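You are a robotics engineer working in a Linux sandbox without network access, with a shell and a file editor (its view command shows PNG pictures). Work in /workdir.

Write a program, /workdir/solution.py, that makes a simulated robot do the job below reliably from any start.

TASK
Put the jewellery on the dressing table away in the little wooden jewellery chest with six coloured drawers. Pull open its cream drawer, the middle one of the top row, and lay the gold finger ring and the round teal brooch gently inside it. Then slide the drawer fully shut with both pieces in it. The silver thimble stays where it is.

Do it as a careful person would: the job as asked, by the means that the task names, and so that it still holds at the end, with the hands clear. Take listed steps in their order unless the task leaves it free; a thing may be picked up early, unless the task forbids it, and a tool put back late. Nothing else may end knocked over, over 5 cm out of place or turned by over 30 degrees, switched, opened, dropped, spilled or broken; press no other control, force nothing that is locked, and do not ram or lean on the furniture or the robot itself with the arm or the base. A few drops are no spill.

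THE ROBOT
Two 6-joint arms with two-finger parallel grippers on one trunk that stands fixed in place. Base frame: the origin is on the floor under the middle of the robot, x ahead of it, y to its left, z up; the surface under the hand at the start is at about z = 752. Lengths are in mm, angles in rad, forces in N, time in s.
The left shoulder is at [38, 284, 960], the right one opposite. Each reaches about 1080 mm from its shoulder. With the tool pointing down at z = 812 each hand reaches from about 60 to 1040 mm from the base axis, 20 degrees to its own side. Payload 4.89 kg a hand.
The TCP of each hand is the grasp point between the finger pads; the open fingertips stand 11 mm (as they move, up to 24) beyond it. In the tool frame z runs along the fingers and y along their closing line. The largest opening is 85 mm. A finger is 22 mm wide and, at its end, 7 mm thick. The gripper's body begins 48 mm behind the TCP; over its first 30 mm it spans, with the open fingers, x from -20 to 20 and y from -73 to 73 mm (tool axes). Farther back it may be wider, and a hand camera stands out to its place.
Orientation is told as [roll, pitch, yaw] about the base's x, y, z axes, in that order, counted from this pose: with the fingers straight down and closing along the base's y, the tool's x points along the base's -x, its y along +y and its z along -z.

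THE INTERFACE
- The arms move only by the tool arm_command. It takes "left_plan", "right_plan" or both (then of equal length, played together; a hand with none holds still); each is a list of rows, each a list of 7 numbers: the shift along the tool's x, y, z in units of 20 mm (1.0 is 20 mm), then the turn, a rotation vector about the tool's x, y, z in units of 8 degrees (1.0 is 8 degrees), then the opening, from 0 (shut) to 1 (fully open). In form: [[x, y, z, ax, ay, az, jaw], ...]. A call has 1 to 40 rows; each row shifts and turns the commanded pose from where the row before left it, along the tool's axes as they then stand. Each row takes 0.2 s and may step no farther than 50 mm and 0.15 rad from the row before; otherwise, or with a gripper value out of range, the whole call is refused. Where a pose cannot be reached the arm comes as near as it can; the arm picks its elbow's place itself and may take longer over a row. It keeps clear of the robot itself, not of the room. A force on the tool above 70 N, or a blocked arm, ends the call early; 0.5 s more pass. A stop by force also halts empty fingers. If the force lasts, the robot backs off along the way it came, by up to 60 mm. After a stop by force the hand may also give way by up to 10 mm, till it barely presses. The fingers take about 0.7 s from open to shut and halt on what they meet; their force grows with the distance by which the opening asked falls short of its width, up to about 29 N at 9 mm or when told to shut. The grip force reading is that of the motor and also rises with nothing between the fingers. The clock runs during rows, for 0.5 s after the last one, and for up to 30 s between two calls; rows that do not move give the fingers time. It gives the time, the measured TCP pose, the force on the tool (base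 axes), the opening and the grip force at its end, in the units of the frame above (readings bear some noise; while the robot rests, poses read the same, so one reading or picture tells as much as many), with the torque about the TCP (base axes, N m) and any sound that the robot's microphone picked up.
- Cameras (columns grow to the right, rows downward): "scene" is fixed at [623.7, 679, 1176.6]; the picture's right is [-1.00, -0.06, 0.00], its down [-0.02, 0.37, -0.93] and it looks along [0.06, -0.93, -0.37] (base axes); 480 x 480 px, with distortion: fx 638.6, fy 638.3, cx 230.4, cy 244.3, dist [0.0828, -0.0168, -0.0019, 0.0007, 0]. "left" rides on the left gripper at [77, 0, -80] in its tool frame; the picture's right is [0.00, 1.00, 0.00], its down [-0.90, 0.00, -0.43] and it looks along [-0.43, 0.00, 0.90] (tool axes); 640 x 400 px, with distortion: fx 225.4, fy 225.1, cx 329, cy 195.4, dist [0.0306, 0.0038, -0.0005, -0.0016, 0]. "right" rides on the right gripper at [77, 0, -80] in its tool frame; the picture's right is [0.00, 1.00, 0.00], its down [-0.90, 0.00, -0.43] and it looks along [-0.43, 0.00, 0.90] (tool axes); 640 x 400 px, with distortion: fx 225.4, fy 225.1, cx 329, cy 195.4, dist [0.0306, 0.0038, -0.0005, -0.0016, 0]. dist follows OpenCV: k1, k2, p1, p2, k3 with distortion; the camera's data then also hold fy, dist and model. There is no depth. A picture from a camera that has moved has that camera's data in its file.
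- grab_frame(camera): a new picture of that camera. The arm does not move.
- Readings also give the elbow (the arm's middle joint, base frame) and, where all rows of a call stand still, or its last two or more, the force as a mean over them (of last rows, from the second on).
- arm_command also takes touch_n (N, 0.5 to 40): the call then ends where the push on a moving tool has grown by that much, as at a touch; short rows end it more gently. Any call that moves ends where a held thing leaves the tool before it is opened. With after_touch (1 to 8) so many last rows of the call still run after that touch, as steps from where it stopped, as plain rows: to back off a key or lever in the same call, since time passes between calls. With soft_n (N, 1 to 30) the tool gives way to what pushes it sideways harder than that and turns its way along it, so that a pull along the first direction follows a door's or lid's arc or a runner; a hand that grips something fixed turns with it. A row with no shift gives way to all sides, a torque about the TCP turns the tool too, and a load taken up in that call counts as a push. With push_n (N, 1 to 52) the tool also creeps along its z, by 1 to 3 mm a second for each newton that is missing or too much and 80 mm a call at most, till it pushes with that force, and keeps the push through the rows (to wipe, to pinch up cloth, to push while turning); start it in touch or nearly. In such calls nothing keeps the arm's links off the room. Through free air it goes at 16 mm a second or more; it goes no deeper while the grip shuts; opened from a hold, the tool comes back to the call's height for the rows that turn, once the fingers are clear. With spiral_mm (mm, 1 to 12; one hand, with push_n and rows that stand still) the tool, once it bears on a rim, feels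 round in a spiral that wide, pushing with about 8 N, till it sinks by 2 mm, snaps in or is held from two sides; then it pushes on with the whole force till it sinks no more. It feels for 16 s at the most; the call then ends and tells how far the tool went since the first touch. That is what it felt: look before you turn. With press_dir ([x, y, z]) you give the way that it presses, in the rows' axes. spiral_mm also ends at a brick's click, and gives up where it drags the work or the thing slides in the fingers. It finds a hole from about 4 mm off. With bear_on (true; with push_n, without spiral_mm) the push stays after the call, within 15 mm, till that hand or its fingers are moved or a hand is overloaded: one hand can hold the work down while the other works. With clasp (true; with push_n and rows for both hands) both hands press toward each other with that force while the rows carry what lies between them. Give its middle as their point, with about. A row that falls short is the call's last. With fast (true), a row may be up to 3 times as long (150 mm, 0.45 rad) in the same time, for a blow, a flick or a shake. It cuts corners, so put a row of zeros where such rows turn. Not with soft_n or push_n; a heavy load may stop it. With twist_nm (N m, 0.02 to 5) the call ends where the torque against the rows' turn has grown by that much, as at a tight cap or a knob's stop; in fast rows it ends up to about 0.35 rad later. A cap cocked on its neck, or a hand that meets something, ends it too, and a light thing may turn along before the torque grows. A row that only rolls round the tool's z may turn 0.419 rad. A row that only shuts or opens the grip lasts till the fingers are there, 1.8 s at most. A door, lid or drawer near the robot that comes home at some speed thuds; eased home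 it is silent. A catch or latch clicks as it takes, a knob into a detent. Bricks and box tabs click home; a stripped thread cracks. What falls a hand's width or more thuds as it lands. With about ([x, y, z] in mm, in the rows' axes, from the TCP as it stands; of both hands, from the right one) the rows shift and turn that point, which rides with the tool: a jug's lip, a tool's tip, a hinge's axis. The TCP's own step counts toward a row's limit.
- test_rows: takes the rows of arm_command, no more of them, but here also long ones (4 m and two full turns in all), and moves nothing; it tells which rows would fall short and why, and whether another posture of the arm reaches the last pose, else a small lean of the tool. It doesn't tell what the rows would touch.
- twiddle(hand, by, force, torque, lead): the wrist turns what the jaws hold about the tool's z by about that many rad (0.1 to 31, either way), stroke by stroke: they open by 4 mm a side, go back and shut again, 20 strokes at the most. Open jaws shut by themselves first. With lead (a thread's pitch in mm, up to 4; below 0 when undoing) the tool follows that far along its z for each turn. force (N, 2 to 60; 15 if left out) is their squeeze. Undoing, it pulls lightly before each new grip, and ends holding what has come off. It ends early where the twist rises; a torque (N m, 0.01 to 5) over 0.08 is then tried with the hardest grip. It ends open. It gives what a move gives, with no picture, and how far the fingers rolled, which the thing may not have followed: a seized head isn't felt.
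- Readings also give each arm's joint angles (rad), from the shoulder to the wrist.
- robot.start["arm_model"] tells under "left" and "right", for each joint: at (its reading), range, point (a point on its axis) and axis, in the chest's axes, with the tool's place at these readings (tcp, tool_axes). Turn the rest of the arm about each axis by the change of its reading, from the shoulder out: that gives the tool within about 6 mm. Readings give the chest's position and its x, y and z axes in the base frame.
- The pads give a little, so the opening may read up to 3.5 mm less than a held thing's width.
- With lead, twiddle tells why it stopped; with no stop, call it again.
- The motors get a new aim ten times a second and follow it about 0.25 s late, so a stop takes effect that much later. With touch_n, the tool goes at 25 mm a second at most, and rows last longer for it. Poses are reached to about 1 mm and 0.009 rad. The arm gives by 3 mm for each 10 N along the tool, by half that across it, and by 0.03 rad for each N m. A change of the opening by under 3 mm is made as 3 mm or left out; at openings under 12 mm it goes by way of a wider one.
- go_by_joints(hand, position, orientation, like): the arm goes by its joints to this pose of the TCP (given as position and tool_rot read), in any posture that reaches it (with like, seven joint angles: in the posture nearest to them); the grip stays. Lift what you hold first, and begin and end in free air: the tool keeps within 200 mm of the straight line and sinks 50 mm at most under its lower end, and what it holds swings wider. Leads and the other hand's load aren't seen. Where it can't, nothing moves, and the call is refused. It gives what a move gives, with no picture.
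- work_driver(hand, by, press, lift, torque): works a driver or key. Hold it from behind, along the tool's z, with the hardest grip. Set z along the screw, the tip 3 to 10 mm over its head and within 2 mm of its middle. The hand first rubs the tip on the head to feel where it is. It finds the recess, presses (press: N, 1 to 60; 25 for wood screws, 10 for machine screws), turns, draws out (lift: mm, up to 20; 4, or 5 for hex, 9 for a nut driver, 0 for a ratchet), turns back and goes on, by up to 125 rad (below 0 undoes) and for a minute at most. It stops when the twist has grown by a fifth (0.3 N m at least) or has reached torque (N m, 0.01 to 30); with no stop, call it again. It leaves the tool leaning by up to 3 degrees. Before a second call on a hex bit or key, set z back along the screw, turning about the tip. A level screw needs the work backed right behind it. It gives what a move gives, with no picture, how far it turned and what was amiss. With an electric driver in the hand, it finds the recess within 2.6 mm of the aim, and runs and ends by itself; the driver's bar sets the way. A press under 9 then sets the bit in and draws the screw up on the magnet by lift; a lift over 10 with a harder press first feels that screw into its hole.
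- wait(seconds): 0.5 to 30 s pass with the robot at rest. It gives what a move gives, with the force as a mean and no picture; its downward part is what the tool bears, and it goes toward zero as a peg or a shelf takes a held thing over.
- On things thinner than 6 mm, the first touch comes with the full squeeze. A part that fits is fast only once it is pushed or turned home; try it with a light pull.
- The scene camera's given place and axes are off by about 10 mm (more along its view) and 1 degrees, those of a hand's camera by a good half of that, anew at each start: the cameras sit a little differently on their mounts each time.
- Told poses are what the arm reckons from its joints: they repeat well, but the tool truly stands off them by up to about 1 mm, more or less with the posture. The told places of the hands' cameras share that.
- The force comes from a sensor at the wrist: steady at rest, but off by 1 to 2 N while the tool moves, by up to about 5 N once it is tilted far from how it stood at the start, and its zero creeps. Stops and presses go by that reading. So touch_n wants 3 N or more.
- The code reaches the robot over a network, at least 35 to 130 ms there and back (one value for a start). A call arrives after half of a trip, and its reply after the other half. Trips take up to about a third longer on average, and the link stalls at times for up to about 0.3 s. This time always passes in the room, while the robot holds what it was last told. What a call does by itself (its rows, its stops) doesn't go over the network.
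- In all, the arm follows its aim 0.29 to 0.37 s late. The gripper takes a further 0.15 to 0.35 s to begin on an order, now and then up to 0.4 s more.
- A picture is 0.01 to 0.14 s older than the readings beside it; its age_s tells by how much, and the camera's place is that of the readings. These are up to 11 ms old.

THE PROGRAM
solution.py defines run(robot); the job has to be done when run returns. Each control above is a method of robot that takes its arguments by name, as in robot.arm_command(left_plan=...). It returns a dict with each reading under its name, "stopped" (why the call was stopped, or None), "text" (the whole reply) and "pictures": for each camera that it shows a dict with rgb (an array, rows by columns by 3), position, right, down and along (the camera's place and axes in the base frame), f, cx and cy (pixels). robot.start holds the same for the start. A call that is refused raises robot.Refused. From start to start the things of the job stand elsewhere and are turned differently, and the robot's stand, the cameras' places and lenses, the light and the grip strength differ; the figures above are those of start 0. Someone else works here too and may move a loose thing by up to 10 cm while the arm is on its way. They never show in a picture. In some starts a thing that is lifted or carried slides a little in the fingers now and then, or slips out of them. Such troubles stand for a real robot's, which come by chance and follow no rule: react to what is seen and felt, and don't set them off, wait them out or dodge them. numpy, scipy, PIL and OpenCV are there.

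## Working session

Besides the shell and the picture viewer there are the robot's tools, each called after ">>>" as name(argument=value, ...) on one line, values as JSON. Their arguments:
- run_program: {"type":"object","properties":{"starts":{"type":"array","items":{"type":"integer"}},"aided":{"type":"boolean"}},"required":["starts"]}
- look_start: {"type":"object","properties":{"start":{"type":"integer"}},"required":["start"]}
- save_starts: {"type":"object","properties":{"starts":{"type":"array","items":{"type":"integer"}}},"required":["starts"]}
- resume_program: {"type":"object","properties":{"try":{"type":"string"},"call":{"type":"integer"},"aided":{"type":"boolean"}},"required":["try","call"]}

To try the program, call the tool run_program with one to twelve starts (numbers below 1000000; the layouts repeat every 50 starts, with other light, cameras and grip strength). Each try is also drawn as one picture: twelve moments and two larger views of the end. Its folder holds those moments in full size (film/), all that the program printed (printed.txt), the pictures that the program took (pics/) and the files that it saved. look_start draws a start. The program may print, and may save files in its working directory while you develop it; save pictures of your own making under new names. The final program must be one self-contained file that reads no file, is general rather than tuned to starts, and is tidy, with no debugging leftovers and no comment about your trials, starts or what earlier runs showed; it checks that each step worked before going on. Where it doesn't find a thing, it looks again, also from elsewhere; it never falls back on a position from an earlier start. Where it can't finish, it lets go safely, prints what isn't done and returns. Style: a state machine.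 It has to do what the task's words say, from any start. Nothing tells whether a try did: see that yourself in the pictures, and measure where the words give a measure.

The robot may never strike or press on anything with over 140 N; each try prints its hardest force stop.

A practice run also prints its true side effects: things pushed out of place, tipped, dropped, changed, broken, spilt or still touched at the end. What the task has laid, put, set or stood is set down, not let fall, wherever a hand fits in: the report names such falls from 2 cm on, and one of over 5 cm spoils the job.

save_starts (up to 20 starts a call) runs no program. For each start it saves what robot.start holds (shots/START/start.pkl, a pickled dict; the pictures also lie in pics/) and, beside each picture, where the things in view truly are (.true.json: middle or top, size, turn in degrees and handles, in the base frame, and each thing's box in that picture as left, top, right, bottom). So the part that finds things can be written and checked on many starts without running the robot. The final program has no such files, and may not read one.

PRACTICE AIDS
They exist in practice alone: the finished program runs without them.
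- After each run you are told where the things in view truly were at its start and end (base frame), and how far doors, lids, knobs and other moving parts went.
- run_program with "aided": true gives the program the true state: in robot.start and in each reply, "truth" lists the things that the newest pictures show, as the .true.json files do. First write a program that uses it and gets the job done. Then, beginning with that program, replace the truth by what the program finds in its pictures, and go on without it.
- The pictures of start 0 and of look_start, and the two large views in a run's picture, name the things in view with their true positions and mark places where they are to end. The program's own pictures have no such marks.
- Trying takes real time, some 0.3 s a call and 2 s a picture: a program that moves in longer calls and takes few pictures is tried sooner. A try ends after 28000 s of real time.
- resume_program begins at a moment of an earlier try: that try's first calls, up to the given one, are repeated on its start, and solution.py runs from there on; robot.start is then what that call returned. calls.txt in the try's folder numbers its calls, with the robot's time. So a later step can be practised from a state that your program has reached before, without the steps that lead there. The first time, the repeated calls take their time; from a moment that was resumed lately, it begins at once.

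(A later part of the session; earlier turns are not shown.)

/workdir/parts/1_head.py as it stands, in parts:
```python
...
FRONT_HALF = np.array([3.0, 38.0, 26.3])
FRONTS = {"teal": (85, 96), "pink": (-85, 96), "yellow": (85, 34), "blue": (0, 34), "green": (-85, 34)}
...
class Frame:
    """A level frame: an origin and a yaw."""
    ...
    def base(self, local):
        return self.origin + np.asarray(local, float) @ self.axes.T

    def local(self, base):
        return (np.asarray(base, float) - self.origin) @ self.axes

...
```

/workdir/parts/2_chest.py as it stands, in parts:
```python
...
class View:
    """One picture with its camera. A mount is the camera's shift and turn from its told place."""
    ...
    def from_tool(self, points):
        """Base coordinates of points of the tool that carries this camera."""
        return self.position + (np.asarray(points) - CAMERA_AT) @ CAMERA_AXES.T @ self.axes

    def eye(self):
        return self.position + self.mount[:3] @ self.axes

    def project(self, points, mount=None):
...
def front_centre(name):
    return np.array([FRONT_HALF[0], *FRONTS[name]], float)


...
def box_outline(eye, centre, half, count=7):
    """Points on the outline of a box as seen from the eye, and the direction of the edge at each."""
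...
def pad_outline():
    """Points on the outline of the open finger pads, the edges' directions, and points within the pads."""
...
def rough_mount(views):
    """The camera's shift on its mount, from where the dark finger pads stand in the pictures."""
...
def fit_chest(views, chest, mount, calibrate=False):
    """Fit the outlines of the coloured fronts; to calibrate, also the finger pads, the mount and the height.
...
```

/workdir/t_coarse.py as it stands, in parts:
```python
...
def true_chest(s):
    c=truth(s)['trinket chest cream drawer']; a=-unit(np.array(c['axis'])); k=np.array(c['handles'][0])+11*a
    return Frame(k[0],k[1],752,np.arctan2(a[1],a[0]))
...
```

```bash
cd /workdir; sed -n 420,570p parts/5_job.py; cat debug_part.py; ls runs/024_start28 runs/024_start28/pics | head -60; cat t_coarse.py summ.py
```

```text
            self.note_others(top)
            if missing() and count == 1 and self.drawer_out > 40:
                self.look_in_drawer(missing())
            if not missing():
                return self.decide
        if self.drawer_out > 40 and self.may_try("looking under the drawer", 1):
            return self.shut_drawer
        if self.mistaken and self.may_try("a second look at doubtful places", 1):
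            self.mistaken = []
            return self.search
        raise CannotFinish("the " + " and the ".join(missing()) + " could not be found within the hand's reach")

    def decide(self):
        """Choose the next step from what is known."""
        waiting = [name for name in PIECES if name not in self.in_drawer]
        self.piece = None
        if not waiting:
            return self.shut_drawer if self.drawer_out > SHUT else self.finish
        if any(name not in self.on_table for name in waiting):
            return self.search
        reachable = [name for name in waiting if self.plan_grasp(name, 0.0).score >= LEAST_GAP]
        if not reachable:
            self.mistaken += [self.on_table.pop(name) for name in waiting]
            return self.search
        is_open = self.drawer_out > OPEN
        due = [name for name in reachable if is_open or self.plan_grasp(name, PULL).score < 2 * LEAST_GAP]
        if not due:
            return self.open_drawer
        if self.plan_grasp(due[0]).score < LEAST_GAP:
            return self.shut_drawer
        self.piece, self.to_aside = due[0], not is_open or self.needs_turning(due[0])
        if is_open and self.to_aside:
            if self.turning(self.piece) is not None:
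                return self.turn_over
            self.visits["making room to turn"] += 1
        return self.pick

    def open_drawer(self):
        self.slide_drawer(PULL)
        return self.decide

    def shut_drawer(self):
        self.slide_drawer(-2.0)
        return self.decide

    def pick(self):
        """Look at the piece from close by, grip it and lift it a little."""
        grasp = self.close_look()
        if grasp is None:
            return self.decide
        gripped = self.grab(grasp)
        self.hand.move(backed_off(self.hand.pose, CARRY if gripped else HOVER), 8)
        if not gripped:
            return self.decide
        return self.set_aside if self.to_aside else self.lay_in

    def set_aside(self):
        """Lay the held piece on a free part of the table, clear of the open drawer and with room to turn it."""
        hand, name, piece, room = self.hand, self.piece, PIECES[self.piece], self.planner.room
        if not hand.holds(piece.width):
            return self.lost
        obstacles = self.obstacles(PULL)
        points = room.base(grid(TURNING_A + np.arange(0, 76, 25), np.arange(-300, -119, 15), [0]))
        poses = np.array([resting_pose(point, room.yaw, self.held[1], piece, *self.held) for point in points])
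        gaps = self.planner.approach_gaps(poses, piece.width + GRASP_PLAY, ENTRY, *obstacles)
        scores = np.minimum(gaps, 40) - 0.05 * np.linalg.norm(points - hand.pose[:3], axis=1) - 1e3 * (gaps < LEAST_GAP)
        if self.face_down[name]:
            scores += [30 * len(self.planner.turnings(point, *obstacles)) for point in points]
        best = scores.argmax()
        if gaps[best] < LEAST_GAP:
            raise CannotFinish(f"there is no free place to lay the {name} aside")
        if self.travel(backed_off(poses[best], CARRY), 18) and hand.holds(piece.width) and self.set_down(poses[best]):
            self.on_table[name] = points[best]
            return self.decide
        return self.retry_or_lost(self.set_aside)

    def turn_over(self):
        """Swing the face-down brooch past its edge and let it tip onto its back. It is looked for afresh after."""
        hand, name = self.hand, self.piece
        poses = None if self.close_look() is None else self.turning(name)
        if poses is None:
            return self.decide
        take, swing, give = poses[0], poses[1:-1], poses[-1]
        upright = np.r_[swing[0, :2], swing[0, 2] + HOVER, swing[0, 3], 0.0]
        if not hand.move([upright, swing[0]], 15) and self.grab(take):
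            if not hand.move(swing[[0, -1]], 8) and self.set_down(give):
                hand.move(swing[[-1, 4]], 15)
            else:
                here = abs(swing[:, 4] - hand.pose[4]).argmin()
                hand.move(swing[[here, 0]], 8)
                if hand.holds(PIECES[name].width) and not self.set_down(take):
                    raise CannotFinish(f"the {name} cannot be set down")
            self.held = None
        hand.move([shifted(hand.pose, UP * 15), upright], 15)
        return self.decide

    def lay_in(self):
        """Carry the piece over the drawer, aim by a fresh picture and lay it on the drawer's floor."""
        hand, name, width = self.hand, self.piece, PIECES[self.piece].width
        if not self.carry_over_drawer():
            return self.retry_or_lost(self.lay_in)
        if not self.drawer_is_as_known(hand.look()):
            self.check_drawer()
            if self.drawer_out <= OPEN:
                return self.set_aside
            if not self.carry_over_drawer():
                return self.retry_or_lost(self.lay_in)
        pose = self.drawer_spot()
        if not (hand.settle(backed_off(pose, DRAWER_ENTRY)) and hand.holds(width) and self.set_down(pose)):
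            return self.retry_or_lost(self.lay_in)
        self.look_in_drawer([name])
        return self.decide

    def lost(self):
        """The piece has left the fingers: let it come to rest, then look for it."""
        print(f"The {self.piece} slipped out of the fingers; looking for it.")
        self.held, self.mistaken = None, []
        self.hand.move(backed_off(self.hand.pose, 20), 10)
        return self.decide

    def finish(self):
        self.look_from(-170, -90, 260)
        print("Done: the ring and the brooch are in the cream drawer, and it is shut.")

    def give_up(self, reason):
        """Lay down what is held, draw the hand back and tell what is left undone."""
        try:
            if self.held:
                self.visits["setting down again"] = 0
                self.set_aside()
            elif self.hand and self.hand.jaw == 0:
                self.hand.grip(KNOB_OPENING)
            if self.hand and not self.held:
                self.look_from(-170, -90, 260)
        except (CannotFinish, self.robot.Refused):
            print("The hand could not be drawn back.")
        undone = [f"the {name} is not in the drawer" for name in PIECES if name not in self.in_drawer]
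        undone += ["the drawer is not shut"] * int(self.drawer_out > SHUT)
        print(f"Not finished, as {reason}: " + "; ".join(undone) + ".")


def run(robot):
    job = Job(robot)
    try:
        job.run()
    except (CannotFinish, robot.Refused) as trouble:
        job.give_up(trouble)


# ---- development logging
import pickle as _pk
_LOG = open('dbg.txt', 'w', buffering=1); _VIEWS = []; _J = {}
def _p(*a): print(*a, file=_LOG)
def _r(x, n=1): return np.round(np.asarray(x, float), n).tolist()
def _wrap(owner, name, after):
    f = owner[name] if isinstance(owner, dict) else getattr(owner, name)
    def g(*a, **k):
        r = f(*a, **k); after(r, *a, **k); return r
    g.__name__ = name
    owner.__setitem__(name, g) if isinstance(owner, dict) else setattr(owner, name, g)
def _cmd(r, h, rows, **o):
    j = _J['j']; p = h.pose; L = h.reading; _J['n'] = _J.get('n', 0) + 1
    loc = _r([*j.chest.local(p[:3]), np.degrees(p[3] - j.chest.yaw), np.degrees(p[4])]) if j.chest else _r(p)
    snd = [l for l in L['text'].split('\n') if 'sound' in l or 'heard' in l]
    _p('   mv', h.name[0], L['clock'], len(rows), o or '', loc, 'F', L[h.name + '_ft_force'], 'w', h.width, 'g', h.squeeze, 'SHORT' if 'out of reach' in L['text'] else '', ('STOP ' + r[:150]) if r and 'changed by as much' not in r else ('touch' if r else ''), *snd)
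def _look(v, h):
    j = _J['j']; _VIEWS.append(dict(pic={k: x for k, x in v.picture.items()}, mount=h.mount.copy(), opening=v.opening, state=_J.get('s'), chest=j.chest.values.copy() if j.chest else None, out=j.drawer_out, piece=j.piece))
    _p('  look', len(_VIEWS) - 1)
_wrap(Hand, 'command', _cmd); _wrap(Hand, 'look', _look)
_wrap(Hand, 'can_reach', lambda r, *a: (_p('  reach', r), _J.__setitem__('n', _J['n'] + 1)))
_G = globals()
_wrap(_G, 'spot_chest', lambda r, v: _p('  spot', r[0] and _r(r[0].values, 2), _r(r[1])))
_wrap(_G, 'fit_chest', lambda r, *a, **k: _p('  fit', _r(r[0].origin), _r(np.degrees(r[0].yaw)), r[2], *([_r(r[1][:3]), _r(np.degrees(r[1][3:]), 2)] if k else [])))
_wrap(_G, 'measure_drawer', lambda r, *a: _p('  drawer', _r(r, 2)))
_wrap(TopView, 'best_place', lambda r, t, sc, pc, h, *a, **k: _p('  find', {0: 'ring', 4: 'brooch', 7: 'back'}[h], _r(r[0], 3), _r(r[1]), _r(_J['j'].chest.local(r[1]))))
_wrap(TopView, 'small_things', lambda r, t: _p('  small', [_r(p[:2], 0) for p in r]))
def _state(name):
    f = getattr(Job, name)
    def g(self):
        _J['s'] = name; _p('STATE', name, self.piece or '', 'call', _J.get('n', 0) + len(_VIEWS) + 1); return f(self)
    g.__name__ = name; setattr(Job, name, g)
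for _n in 'find_chest take_posts calibrate search open_drawer shut_drawer pick set_aside turn_over lay_in lost finish'.split(): _state(_n)
_wrap(Job, '__init__', lambda r, j, robot: _J.__setitem__('j', j))
_run = run
def run(robot):
    try: _run(robot)
    finally: _pk.dump(_VIEWS, open('views.pkl', 'wb'))
runs/024_start28:
calls.txt
dbg.txt
film
film.png
pics
printed.txt
solution.py
views.pkl

runs/024_start28/pics:
000_left.json
000_left.png
000_right.json
000_right.png
000_scene.json
000_scene.png
003_scene.json
003_scene.png
004_left.json
004_left.png
008_right.json
008_right.png
010_right.json
010_right.png
012_right.json
012_right.png
015_right.json
015_right.png
017_right.json
017_right.png
020_right.json
020_right.png
034_right.json
034_right.png
038_right.json
038_right.png
048_right.json
048_right.png
057_right.json
057_right.png
069_right.json
069_right.png
078_right.json
078_right.png
086_right.json
086_right.png
095_right.json
095_right.png
104_right.json
104_right.png
112_right.json
112_right.png
121_right.json
121_right.png
129_right.json
129_right.png
137_right.json
137_right.png
145_right.json
import time,pickle
for f in ('1_head','2_chest','3_pieces'): exec(open(f'parts/{f}.py').read())
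from summ import truth
np.set_printoptions(suppress=True,precision=1,linewidth=150)
def true_chest(s):
    c=truth(s)['trinket chest cream drawer']; a=-unit(np.array(c['axis'])); k=np.array(c['handles'][0])+11*a
    return Frame(k[0],k[1],752,np.arctan2(a[1],a[0]))
if __name__=='__main__':
  for s in range(30):
    d=pickle.load(open(f'shots/{s}/start.pkl','rb'))['pictures']; T=true_chest(s); o=f'{s:2d}'
    for c in ('scene','left','right'):
        v=View(d[c])
        if c!='scene': v.mount=rough_mount([v])
        f,sc=spot_chest(v)
        o+=' | %s %.1f '%(c[0],sc)+(('%4.0f %4.0f %3.0f %3.0fd'%(*T.local(f.origin),np.degrees(f.yaw-T.yaw))) if f else ' '*18)
        if c!='scene': o+=' m%3d%3d%3d'%tuple(v.mount[:3])
    print(o)
import pickle, json, glob, numpy as np, sys
from PIL import Image
def truth(s):
    T={}
    for c in ('scene','left','right'):
        for t in json.load(open(f'shots/{s}/pics/000_{c}.true.json'))['things']:
            T.setdefault(t['name'],dict(t,seen=[]))
            if 'box' in t: T[t['name']]['seen'].append(c[0])
    return T
if __name__=='__main__':
  for s in range(30):
    d=pickle.load(open(f'shots/{s}/start.pkl','rb')); T=truth(s)
    print('==',s,'L',d['left_position'],d['left_tool_rot'],'R',d['right_position'],d['right_tool_rot'],'chest',d['chest position'],'scene',d['pictures']['scene']['position'])
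    for n,t in T.items():
        if 'chest' in n and 'cream' not in n: continue
        if 'switch' in n or 'dressing table' in n or 'glass' in n: continue
        print('   ',n,t.get('centre',t.get('top')),t.get('size',''),t.get('yaw',''),t.get('handles',''),t.get('axis',''),t.get('shut_open',''),t.get('foot_top_z',''),''.join(t['seen']))
```

```bash
cd /workdir; cat parts/3_pieces.py parts/4_plan.py
```

```text
# ---------------------------------------------------------------- seeing the pieces

Sighting = namedtuple("Sighting", "point face_down")


def fill_hull(mask, pixels):
    cv2.fillConvexPoly(mask, cv2.convexHull(np.clip(pixels, -3000, 3000).round().astype(np.int32)), 1.0)


def finger_mask(view):
    """The part of a hand camera's picture that its own gripper hides."""
    mask = np.zeros(view.rgb.shape[:2], np.float32)
    face, tip = view.opening / 2, tip_length(view.opening)
    for side in (-1, 1):
        pad = grid([-12, 12], [side * (face - 1), side * (face + 15)], [tip + 1, tip - 40])
        links = np.r_[grid([-15, 15], [side * face, side * (face + 34)], [tip - 42]),
                      grid([-21, 21], [side * 5, side * 75], [-62])]
        for points in (pad, links):
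            fill_hull(mask, view.project(view.from_tool(points)))
    fill_hull(mask, view.project(view.from_tool(grid([-22, 22], [-45, 45], [-46, -65]))))
    return mask


def chest_mask(view, chest, drawer_out):
    """The part of a picture that the chest hides; with None, what its top hides of the drawer's floor."""
    mask = np.zeros(view.rgb.shape[:2], np.float32)
    top = np.array([[(*CARCASS[0][:2], CARCASS[1][2]), CARCASS[1]]], float)
    for low, high in top if drawer_out is None else chest_boxes(drawer_out):
        fill_hull(mask, view.project(chest.base(grid(*zip(low - 2, high + 2)))))
    return mask


def circle_means(image, radii, sectors):
    """The mean of the image over each sector of a circular band round every pixel."""
    size = int(radii[1]) + 1
    y, x = np.mgrid[-size:size + 1, -size:size + 1]
    band = np.clip(np.minimum(np.hypot(x, y) - radii[0], radii[1] - np.hypot(x, y)) + 0.5, 0, 1)
    sector = (np.arctan2(y, x) / (2 * np.pi) * sectors + 0.5) % sectors // 1
    kernels = [(band * (sector == s)).astype(np.float32) for s in range(sectors)]
    return np.array([cv2.filter2D(image, -1, k / k.sum(), borderType=cv2.BORDER_REPLICATE) for k in kernels])


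class TopView:
    """A level patch of a picture, redrawn from straight above with one pixel to the millimetre."""

    def __init__(self, view, frame, a_range, b_range, z, hidden):
        self.frame, self.eye = frame, frame.local(view.eye())
        a, b = np.arange(*a_range, dtype=float), np.arange(*b_range, dtype=float)
        self.corner = np.array([a[0], b[0], z])
        pixels = view.project(frame.base(grid(a, b, [z]))).reshape(len(a), len(b), 2).astype(np.float32)
        self.rgb = cv2.remap(view.rgb, pixels, None, cv2.INTER_LINEAR, borderMode=cv2.BORDER_REPLICATE)
        self.shown = (cv2.remap(1 - hidden, pixels, None, cv2.INTER_NEAREST) > 0).astype(np.float32)
        red, green, blue = cv2.split(np.log(self.rgb + 0.05))
        self.light, self.warmth, self.gold = green, red - blue, 2.5 * green - 1.5 * red - blue
        self.teal = green - red

    def point(self, row, column, height=0.0):
        """The base point under a pixel, for a thing that stands so much higher than the patch."""
        spot = self.corner + [row, column, 0.0]
        spot[:2] += (self.eye - spot)[:2] * height / (self.eye[2] - spot[2])
        return self.frame.base(spot)

    def find(self, name, ignored=(), on_wood=True):
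        """A sighting of the piece, leaving out the ignored places, or None."""
        looks = {"ring": [(self.ring_scores, 0.0, 0.08, False)],
                 "brooch": [(self.brooch_scores, 4.0, 0.2, False), (self.brooch_back_scores, 7.0, 0.18, True)]}
        for scores, height, least, face_down in looks[name]:
            score, point = self.best_place(scores(), PIECES[name], height, ignored, on_wood)
            if score > least:
                return Sighting(point, face_down)
        return None

    def best_place(self, scores, piece, height, ignored, on_wood):
        scores *= circle_means(self.shown, (0, 11), 1)[0] > 0.85
        if on_wood:
            scores *= self.on_wood(piece.width / 2 + np.array([4, 10]))
        rows, columns = np.indices(scores.shape)
        for point in ignored:
            row, column, _ = self.frame.local(point) - self.corner
            scores[np.hypot(rows - row, columns - column) < 12] = 0
        row, column = np.unravel_index(scores.argmax(), scores.shape)
        weights = np.maximum(scores - 0.7 * scores.max(), 0) * (np.hypot(rows - row, columns - column) < 6) + 1e-12
        return scores.max(), self.point(np.average(rows, weights=weights), np.average(columns, weights=weights), height)

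    def on_wood(self, radii):
        """Whether most of a band round each pixel shows bare wood."""
        wood = (self.warmth > 0.12) & (self.teal < 0) & (self.teal > -0.62)
        return circle_means(wood * self.shown, radii, 1)[0] > 0.55

    def ring_scores(self):
        """How much more golden a band of the ring's size is than what lies within and round it; nothing if green."""
        band = circle_means(self.gold, (7, 9.5), 8)
        outer = np.median(circle_means(self.gold, (13.5, 16.5), 8), 0)
        inner = circle_means(self.gold, (0, 3.5), 1)[0]
        evenly = np.sort(band, 0)[1:5].mean(0)
        greenish = circle_means((self.teal > 0.02).astype(np.float32), (0, 11), 1)[0] > 0.06
        return np.minimum(evenly - outer, 1.5 * (band.mean(0) - inner)) * ~greenish

    def brooch_scores(self):
        """How well a teal disc with no teal round it fits."""
        teal = np.clip((self.teal + 0.05) / 0.25, 0, 1) * (self.warmth < 0)
        return circle_means(teal, (0, 10), 1)[0] - 2 * circle_means(teal, (15, 19), 1)[0]

    def brooch_back_scores(self):
        """How much greyer a whole disc of the brooch's size is than what lies round it."""
        around = np.sort(circle_means(self.warmth, (18, 22), 16), 0)[2]
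        rim, middle = circle_means(self.warmth, (8, 12), 8).max(0), circle_means(self.warmth, (0, 8), 1)[0]
        return around - np.maximum(rim, middle)

    def small_things(self):
        """Places of small things that are greyer than the wood round them."""
        grey = circle_means(self.warmth, (22, 27), 16).min(0) - circle_means(self.warmth, (0, 5), 1)[0]
        grey *= self.on_wood((22, 27)) * (circle_means(self.shown, (0, 11), 1)[0] > 0.85)
        peaks = (grey > 0.2) & (grey == cv2.dilate(grey, np.ones((31, 31))))
        return [self.point(row, column, 13.0) for row, column in np.argwhere(peaks)]


# ---------------------------------------------------------------- planning

Plan = namedtuple("Plan", "score pose")


def hand_balls(opening):
    """The gripper, its camera and the last joint as rows of x, y, z and radius in the tool frame."""
    tip, face = tip_length(opening), opening / 2
    balls = [(0, 0, -80, 30), (0, 0, -115, 40), (0, 0, -155, 42), (0, 0, -200, 45), (0, 0, -245, 58),
             (-48, 0, -118, 28), (84, 0, -94, 26), (55, 0, -115, 15)]
    for side, flank in itertools.product((-1, 1), repeat=2):
        for up, half, thick in ((6, 11, 13), (14, 11, 14), (22, 11, 14), (30, 11, 14), (38, 12.5, 15),
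                                (45, 13.5, 28), (52, 15, 33), (60, 16.5, 36), (70, 18, 40)):
            balls.append((flank * (half - 7), side * min(face + thick - 7, 66), tip - up, 7))
            if up > 40:
                balls.append((flank * (half - 7), side * face, tip - up, 7))
        balls += [(flank * 4, side * 55, -66, 16), (flank * 4, side * 30, -66, 16)]
    return np.array(balls, float)


def box_gaps(balls, frame, boxes):
    """The least gap between balls (last axis: x, y, z, radius) and boxes, for each pose."""
    points = frame.local(balls[..., :3])[..., None, :]
    outside = np.maximum(boxes[:, 0] - points, points - boxes[:, 1])
    gaps = np.linalg.norm(np.maximum(outside, 0), axis=-1) + np.minimum(outside.max(-1), 0)
    return (gaps.min(-1) - balls[..., 3]).min(-1)


def backed_off(pose, by):
    """The pose drawn back along its fingers."""
    pose = np.array(pose, float)
    pose[..., :3] -= by * tool_axes(pose)[..., 2]
    return pose


def ahead(yaw):
    return np.stack([np.cos(yaw), np.sin(yaw), np.zeros_like(yaw)], -1)


def line(start, end, count):
    return start + np.linspace(0, 1, count)[:, None] * (end - start)


class Arm:
    """Where the links of one arm lie for given tool poses."""

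    def __init__(self, start, name):
        model = start["arm_model"][name]
        points, axes, tcp = (np.array(model[key], float) for key in ("point", "axis", "tcp"))
        self.name, self.root = name, np.asarray(start["chest position"]) + points[0]
        self.offsets = (points - points[0]) @ axes[1]
        flat = points - self.offsets[:, None] * axes[1]
        self.upper, self.fore = np.linalg.norm(flat[3] - flat[2]), np.linalg.norm(flat[4] - flat[3])
        self.wrist = abs((tcp - points[5]) @ axes[5])
        self.tool = abs((tcp - points[5]) @ axes[6])

    def balls(self, poses, opening):
        """Balls that cover arm and hand, and how much reach is to spare, for each pose."""
        poses = np.atleast_2d(poses)
        axes = tool_axes(poses)
        knuckle = poses[:, :3] - self.tool * axes[..., 2] - self.root
        heading = (np.arctan2(knuckle[:, 1], knuckle[:, 0])
                   - np.arcsin(np.clip(self.offsets[5] / np.hypot(knuckle[:, 0], knuckle[:, 1]), -1, 1)))
        outward = ahead(heading)
        across = np.cross(UP, outward)
        outer = unit(np.cross(axes[..., 2], across))
        wrist = knuckle - self.wrist * outer - self.offsets[5] * across
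        span = np.linalg.norm(wrist, axis=1)
        rise = (np.arctan2(wrist[:, 2], (wrist * outward).sum(1))
                + np.arccos(np.clip((self.upper ** 2 + span ** 2 - self.fore ** 2) / (2 * self.upper * span), -1, 1)))
        elbow = self.upper * (np.cos(rise)[:, None] * outward + np.sin(rise)[:, None] * UP)
        side = across * np.sign(self.offsets[5])
        links = [(knuckle - back * outer, 50) for back in (50, 100, 125)]
        links += [(wrist + out * side, 50) for out in (-15, 40, 90)]
        links += [(elbow + part * (wrist - elbow) + 7 * side, 48) for part in np.linspace(0.12, 0.88, 7)]
        links += [(elbow + out * side, 65) for out in (10, 75, 140)]
        links += [(part * elbow + 138 * side, 60) for part in (0.5, 0.75)]
        hand = hand_balls(opening)
        centres = np.concatenate([self.root + np.stack([centre for centre, _ in links], 1),
                                  poses[:, None, :3] + hand[:, :3] @ axes.transpose(0, 2, 1)], 1)
        radii = np.broadcast_to(np.r_[[radius for _, radius in links], hand[:, 3]], centres.shape[:2])
        return np.dstack([centres, radii]), np.minimum(self.upper + self.fore - 4.0 - span, span - 185.0)


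class Planner:
    """Chooses poses and ways for one arm that are within reach and clear of the things round about."""

    def __init__(self, arm, room):
        self.arm, self.room = arm, room
        self.failed = []    # grasps that the hand did not get to

    def gaps(self, poses, opening, *obstacles):
        """The clearance of each pose from the room and the (frame, boxes) given; below 0 out of reach."""
        balls, spare = self.arm.balls(poses, opening)
        gaps = np.min([box_gaps(balls, *obstacle) for obstacle in ((self.room, KEEP_OUT), *obstacles)], 0)
        return np.where(spare < 0, np.minimum(gaps, spare), gaps)

    def approach_gaps(self, poses, opening, length, *obstacles):
        """The least clearance on the way in along the fingers."""
        return np.min([self.gaps(backed_off(poses, by), opening, *obstacles)
                       for by in np.array([0, 0.1, 0.25, 0.45, 0.7, 1]) * length], 0)

    def viewpoint(self, pose):
        """The pose, tilted no more than it takes to reach it."""
        poses = pose + np.radians(np.r_[0:41:4, -4:-29:-4])[:, None] * [0, 0, 0, 0, 1]
        spare = self.arm.balls(poses, FULL_OPEN)[1]
        return poses[np.argmax(np.minimum(spare, 8))]

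    def knob(self, chest, drawer_out):
        """A grip on the cream knob, with a tilt at which the arm can slide the drawer all the way."""
        tilts, pad = np.radians(np.arange(18, 46, 3)), [0, 0, tip_length(KNOB_WIDTH) - 9]

        def grips(out):
            return np.array([pose_with(chest.base([-out - 17, 0, KNOB_Z]), pad, chest.yaw, tilt) for tilt in tilts])

        gaps = np.min([self.approach_gaps(grips(out), KNOB_OPENING, 70) for out in (-10, PULL)], 0)
        scores = np.minimum(gaps, 30) - 10 * tilts
        return Plan(gaps[scores.argmax()], grips(drawer_out)[scores.argmax()])

    def grasp(self, point, piece, *obstacles):
        """The best way to take a piece with the fingertips down on what it lies on."""
        opening = piece.width + GRASP_PLAY
        angles = np.radians(grid(np.arange(-90, 91, 15), [0, 6, 12, 18, 24, -6, -12]))
        poses = []
        for yaw, tilt in angles:
            corner = [PAD_HALF * np.sign(tilt), 0, tip_length(opening)]
            behind = np.sign(tilt) * np.interp(abs(tilt), np.radians([6, 12, 24]), [5, 3, 1.5])
            heading = self.room.yaw + yaw
            poses.append(pose_with(point - behind * ahead(heading), corner, heading, tilt))
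        gaps = self.approach_gaps(np.array(poses), opening, ENTRY, *obstacles)
        for failed in self.failed:
            gaps[(abs(np.array(poses) - failed) < [25, 25, 25, 0.3, 0.12]).all(1)] = -1.0
        scores = np.minimum(gaps, 12) - 40 * abs(angles[:, 1]) - 1.5 * abs(angles[:, 0]) - 100 * (gaps < LEAST_GAP)
        return Plan(gaps[scores.argmax()], poses[scores.argmax()])

    def turnings(self, point, *obstacles):
        """Clear ways to turn a face-down brooch over, best first: poses to take it, swing it and let it go.

        The hand leans out over the table's edge, camera down, then spins half a turn and leans out camera up.
        """
        opening = PIECES["brooch"].width + GRASP_PLAY
        rim, plans = np.array([4.5, 0, tip_length(opening) - 4.6]), []
        for heading, spin in grid(self.room.yaw + np.radians(np.arange(-20, 21, 10)), [-np.pi, np.pi]):
            take = pose_with(point + UP * 8, rim, heading, TAKE_LEAN)
            give = pose_with(point + UP * 16, rim, heading + spin, -GIVE_LEAN)
            poses = np.r_[[take], line(shifted(take, UP * CARRY), shifted(give, UP * 20), 9), [give]]
            plans.append(Plan(self.gaps(poses, opening, (self.room, TABLE), *obstacles).min(), poses))
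        return sorted((plan for plan in plans if plan.score > LEAST_GAP), key=lambda plan: -plan.score)

    def drawer_spots(self, chest, drawer_out, piece, held_at, held_tilt):
        """Depths along the open drawer at which a piece can be laid, with the least tilted pose for each."""
        cases = grid(np.arange(24 - drawer_out, 0, 2), np.radians(np.arange(0, 35, 2)))
        poses = np.array([resting_pose(chest.base([a, 0, DRAWER_FLOOR]), chest.yaw, tilt, piece, held_at, held_tilt)
                          for a, tilt in cases])
        gaps = self.approach_gaps(poses, piece.width + RELEASE_PLAY, 2 * DRAWER_ENTRY,
                                  (chest, chest_boxes(drawer_out)[:-1]))
        costs = abs(cases[:, 1] - max(held_tilt, 0) / 2) + 100 * (gaps < LEAST_GAP)
        best = [min(np.flatnonzero(cases[:, 0] == a), key=costs.__getitem__) for a in np.unique(cases[:, 0])]
        return {cases[i, 0]: poses[i] for i in best if gaps[i] >= LEAST_GAP}

    def route(self, start, goal, opening, *obstacles, low=False):
        """Waypoints to the goal: straight if that is clear, otherwise over the top; or low for as long as can be."""
        def raised(pose, height):
            return backed_off(pose, max(self.room.origin[2] + height - pose[2], 0) / np.cos(pose[4]))

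        wanted = min(9.0 if low else 12.0, self.gaps([start, goal], opening, *obstacles).min() - 1)
        hub = self.viewpoint(self.room.pose(-170, -130, 290))
        ways = []
        if low:
            for turn in line(goal, start, 11)[1:]:
                ways.append([shifted(turn, UP * (start - turn)[2]), shifted(turn, UP * (goal - turn)[2]), goal])
        ways.append([goal])
        for height in (80, 175, 215):
            ways += [[raised(start, height), goal], [raised(goal, height), goal],
                     [raised(start, height), raised(goal, height), goal]]
        ways += [[hub, goal], [raised(start, 175), hub, raised(goal, 175), goal]]
        best = Plan(-np.inf, None)
        for way in ways:
            poses = np.concatenate([line(p, q, 16) for p, q in zip([start] + way, way)])
            gap = self.gaps(poses, opening, *obstacles).min()
            if gap >= wanted:
                return way
            best = max(best, Plan(gap, way), key=lambda plan: plan.score)
        if best.score < min(wanted, 0) - 5:
            raise CannotFinish("there is no clear way for the arm")
        return best.pose

    def parking(self, start, other_balls):
        """A pose, a straight move away, in which this arm is out of the other one's way."""
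        cases = grid([310, 370, 430], np.radians(np.arange(-60, 61, 12)), [1090, 1190, 1290])
        poses = [start] + [np.r_[(self.arm.root + r * ahead(a))[:2], z, start[3], 0]
                           for r, a, z in cases]
        now, scores = self.gaps(start, FULL_OPEN)[0], []
        for pose in poses:
            balls = self.arm.balls(pose, FULL_OPEN)[0][0]
            apart = (np.linalg.norm(balls[:, None, :3] - other_balls[:, :3], axis=2)
                     - balls[:, None, 3] - other_balls[:, 3]).min()
            way = self.gaps(line(start, pose, 12), FULL_OPEN).min()
            scores.append(min(apart, 90) + 5 * min(way - min(now, 30), 0) + min(pose[0] - 260, 0)
                          - 0.03 * np.linalg.norm(pose[:3] - start[:3]))
        return poses[int(np.argmax(scores))]


def resting_pose(point, yaw, tilt, piece, held_at, held_tilt):
    """The pose at which a held piece, or else a fingertip, just meets a level surface over the point."""
    pose = pose_with(point, held_at, yaw, tilt)
    corners = pose[:3] + grid([-PAD_HALF, PAD_HALF], [0], [tip_length(piece.width)]) @ tool_axes(pose).T
    return shifted(pose, UP * max(point[2] - corners[:, 2].min(), piece.width / 2 * abs(np.sin(tilt - held_tilt))))
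```

```bash
cd /workdir; for f in runs/0{16,17,21,24}_*/dbg.txt; do echo -n "$f "; grep -m1 -E '^  fit .*\] \[' $f; done
```

```text
runs/016_start0/dbg.txt   fit [860.0, 18.3, 752.2] -45.1 381 [-4.3, -10.5, -4.5] [-0.37, -0.15, 0.22]
runs/016_start12/dbg.txt   fit [571.8, -474.0, 751.7] -45.3 325 [0.2, -0.3, -4.6] [-0.35, -0.03, 0.32]
runs/016_start14/dbg.txt   fit [889.6, -56.0, 751.7] -44.9 358 [-0.5, -0.7, 8.2] [-0.15, 0.06, 0.07]
runs/016_start23/dbg.txt   fit [782.0, 119.8, 750.8] -0.3 323 [-2.9, -1.4, -6.2] [-0.65, -0.41, -0.12]
runs/016_start6/dbg.txt   fit [895.2, 90.2, 750.8] -45.3 377 [1.7, -4.0, 9.5] [0.02, 0.3, -0.19]
runs/016_start7/dbg.txt   fit [781.4, 25.4, 750.5] -45.1 368 [-3.8, 1.9, 6.1] [0.2, 0.38, 0.46]
runs/017_start10/dbg.txt   fit [732.4, 171.3, 751.9] -0.1 380 [2.1, -1.2, -12.2] [0.03, -0.07, 0.0]
runs/017_start11/dbg.txt   fit [947.6, 0.6, 750.9] -45.2 336 [3.1, 5.0, 6.1] [-0.34, 0.11, -0.26]
runs/017_start13/dbg.txt   fit [690.5, 170.6, 751.6] -0.0 314 [2.9, -4.9, 1.5] [-0.43, 0.14, -0.03]
runs/017_start16/dbg.txt   fit [718.1, 191.0, 752.2] 0.1 293 [-2.6, 1.6, 9.6] [0.66, -0.58, -0.46]
runs/017_start18/dbg.txt   fit [960.3, 15.4, 750.8] -45.2 277 [-2.3, 6.3, -2.4] [-0.18, 0.27, -0.68]
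runs/017_start21/dbg.txt   fit [886.6, 171.2, 752.3] -0.1 370 [-1.1, 1.9, -0.9] [-0.01, 0.29, -0.05]
runs/017_start25/dbg.txt   fit [948.2, 70.7, 751.8] -0.4 263 [0.9, 0.9, -1.5] [0.23, 0.02, 0.1]
runs/017_start4/dbg.txt   fit [832.8, 171.1, 752.4] -0.4 315 [2.8, 1.8, 2.3] [-0.31, -0.1, 0.85]
runs/017_start5/dbg.txt   fit [888.8, 13.3, 751.6] -45.1 351 [-4.4, 1.8, 11.2] [0.13, -0.22, 0.0]
runs/017_start8/dbg.txt   fit [718.8, 194.7, 752.1] -0.1 385 [-2.4, -3.7, 12.1] [-0.16, 0.18, -0.14]
runs/021_start10/dbg.txt   fit [732.8, 171.3, 751.9] -0.2 372 [2.2, -1.4, -12.0] [-0.08, -0.09, 0.05]
runs/021_start13/dbg.txt   fit [691.0, 171.0, 751.9] -0.0 316 [2.7, -5.1, 1.6] [-0.6, 0.24, -0.09]
runs/021_start17/dbg.txt   fit [860.4, 18.4, 750.7] -45.2 318 [-1.6, 2.7, 2.8] [-0.25, -0.09, 0.1]
runs/021_start19/dbg.txt   fit [769.7, 148.8, 751.8] -0.1 339 [0.9, -2.1, 17.0] [0.02, 0.77, -0.12]
runs/021_start20/dbg.txt   fit [853.8, 23.1, 751.5] -45.2 361 [-1.9, 2.1, -2.4] [-0.7, 0.22, 0.38]
runs/021_start22/dbg.txt   fit [855.7, 20.6, 750.5] -45.1 370 [-2.4, -0.2, 0.9] [0.06, 0.14, -0.16]
runs/021_start24/dbg.txt   fit [883.2, 120.9, 752.1] -0.2 288 [2.9, 1.2, 5.9] [-0.0, -0.55, -0.39]
runs/021_start26/dbg.txt   fit [890.8, 14.9, 750.8] -45.2 339 [-3.2, -2.4, -0.7] [0.45, 0.22, -0.19]
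runs/024_start1/dbg.txt   fit [817.5, 11.5, 752.0] -45.1 361 [-4.3, 0.2, -3.1] [0.22, 0.46, 0.21]
runs/024_start27/dbg.txt   fit [928.5, 19.3, 751.3] -45.2 317 [-2.2, -0.1, -8.0] [0.17, 0.09, -0.04]
runs/024_start28/dbg.txt   fit [837.0, 170.0, 748.6] -0.7 316 [0.7, 3.5, -14.1] [0.83, 0.63, 0.33]
runs/024_start29/dbg.txt   fit [842.3, 171.0, 752.0] -0.1 305 [0.9, -0.4, 14.8] [-0.2, 0.02, -0.68]
```

```bash
cd /workdir; cat > t_cal.py <<'EOF'
import time,pickle,sys,glob
for f in ('1_head','2_chest','3_pieces'): exec(open(f'parts/{f}.py').read())
from summ import truth
from t_coarse import true_chest
np.set_printoptions(suppress=True,precision=2,linewidth=150)
def load(run):
    V=pickle.load(open(f'{run}/views.pkl','rb'))
    return V
def draw(v,chest,mount):
    img=cv2.resize(np.asarray(v.picture['rgb']),None,fx=2,fy=2,interpolation=cv2.INTER_CUBIC).copy()
    v.mount=np.asarray(mount)
    for name in FRONTS:
        p,_=box_outline(chest.local(v.eye()),front_centre(name),FRONT_HALF)
        for q in v.project(chest.base(p)): cv2.circle(img,tuple(np.round((q+.5)*2-.5).astype(int)),1,(255,0,0),-1)
    for q in v.project(v.from_tool(pad_outline()[0])): cv2.circle(img,tuple(np.round((q+.5)*2-.5).astype(int)),1,(0,255,0),-1)
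    return img
if __name__=='__main__':
    run=sys.argv[1]; s=int(run.split('start')[1])%50
    V=load(run); T=true_chest(s); print('true',T.values)
    cal=[x for x in V if x['state']=='calibrate'][-4:]
    views=[View(x['pic']) for x in cal]
    rm=rough_mount(views); print('rough',rm)
    c,m,n=fit_chest(views,Frame(*cal[-1]['chest']),rm,True); print(c.values,m,n)
    ims=[draw(v,c,m) for v in views]
    from PIL import Image
    Image.fromarray(np.vstack([np.hstack(ims[:2]),np.hstack(ims[2:])])).save('/tmp/cal.png')
EOF
python3 t_cal.py runs/024_start28
```

```text
true [837. 170. 752.  -0.]
rough [  2.   2. -14.   0.   0.   0.]
[836.96 170.   748.55  -0.01] [  0.74   3.48 -14.14   0.01   0.01   0.01] 316
```

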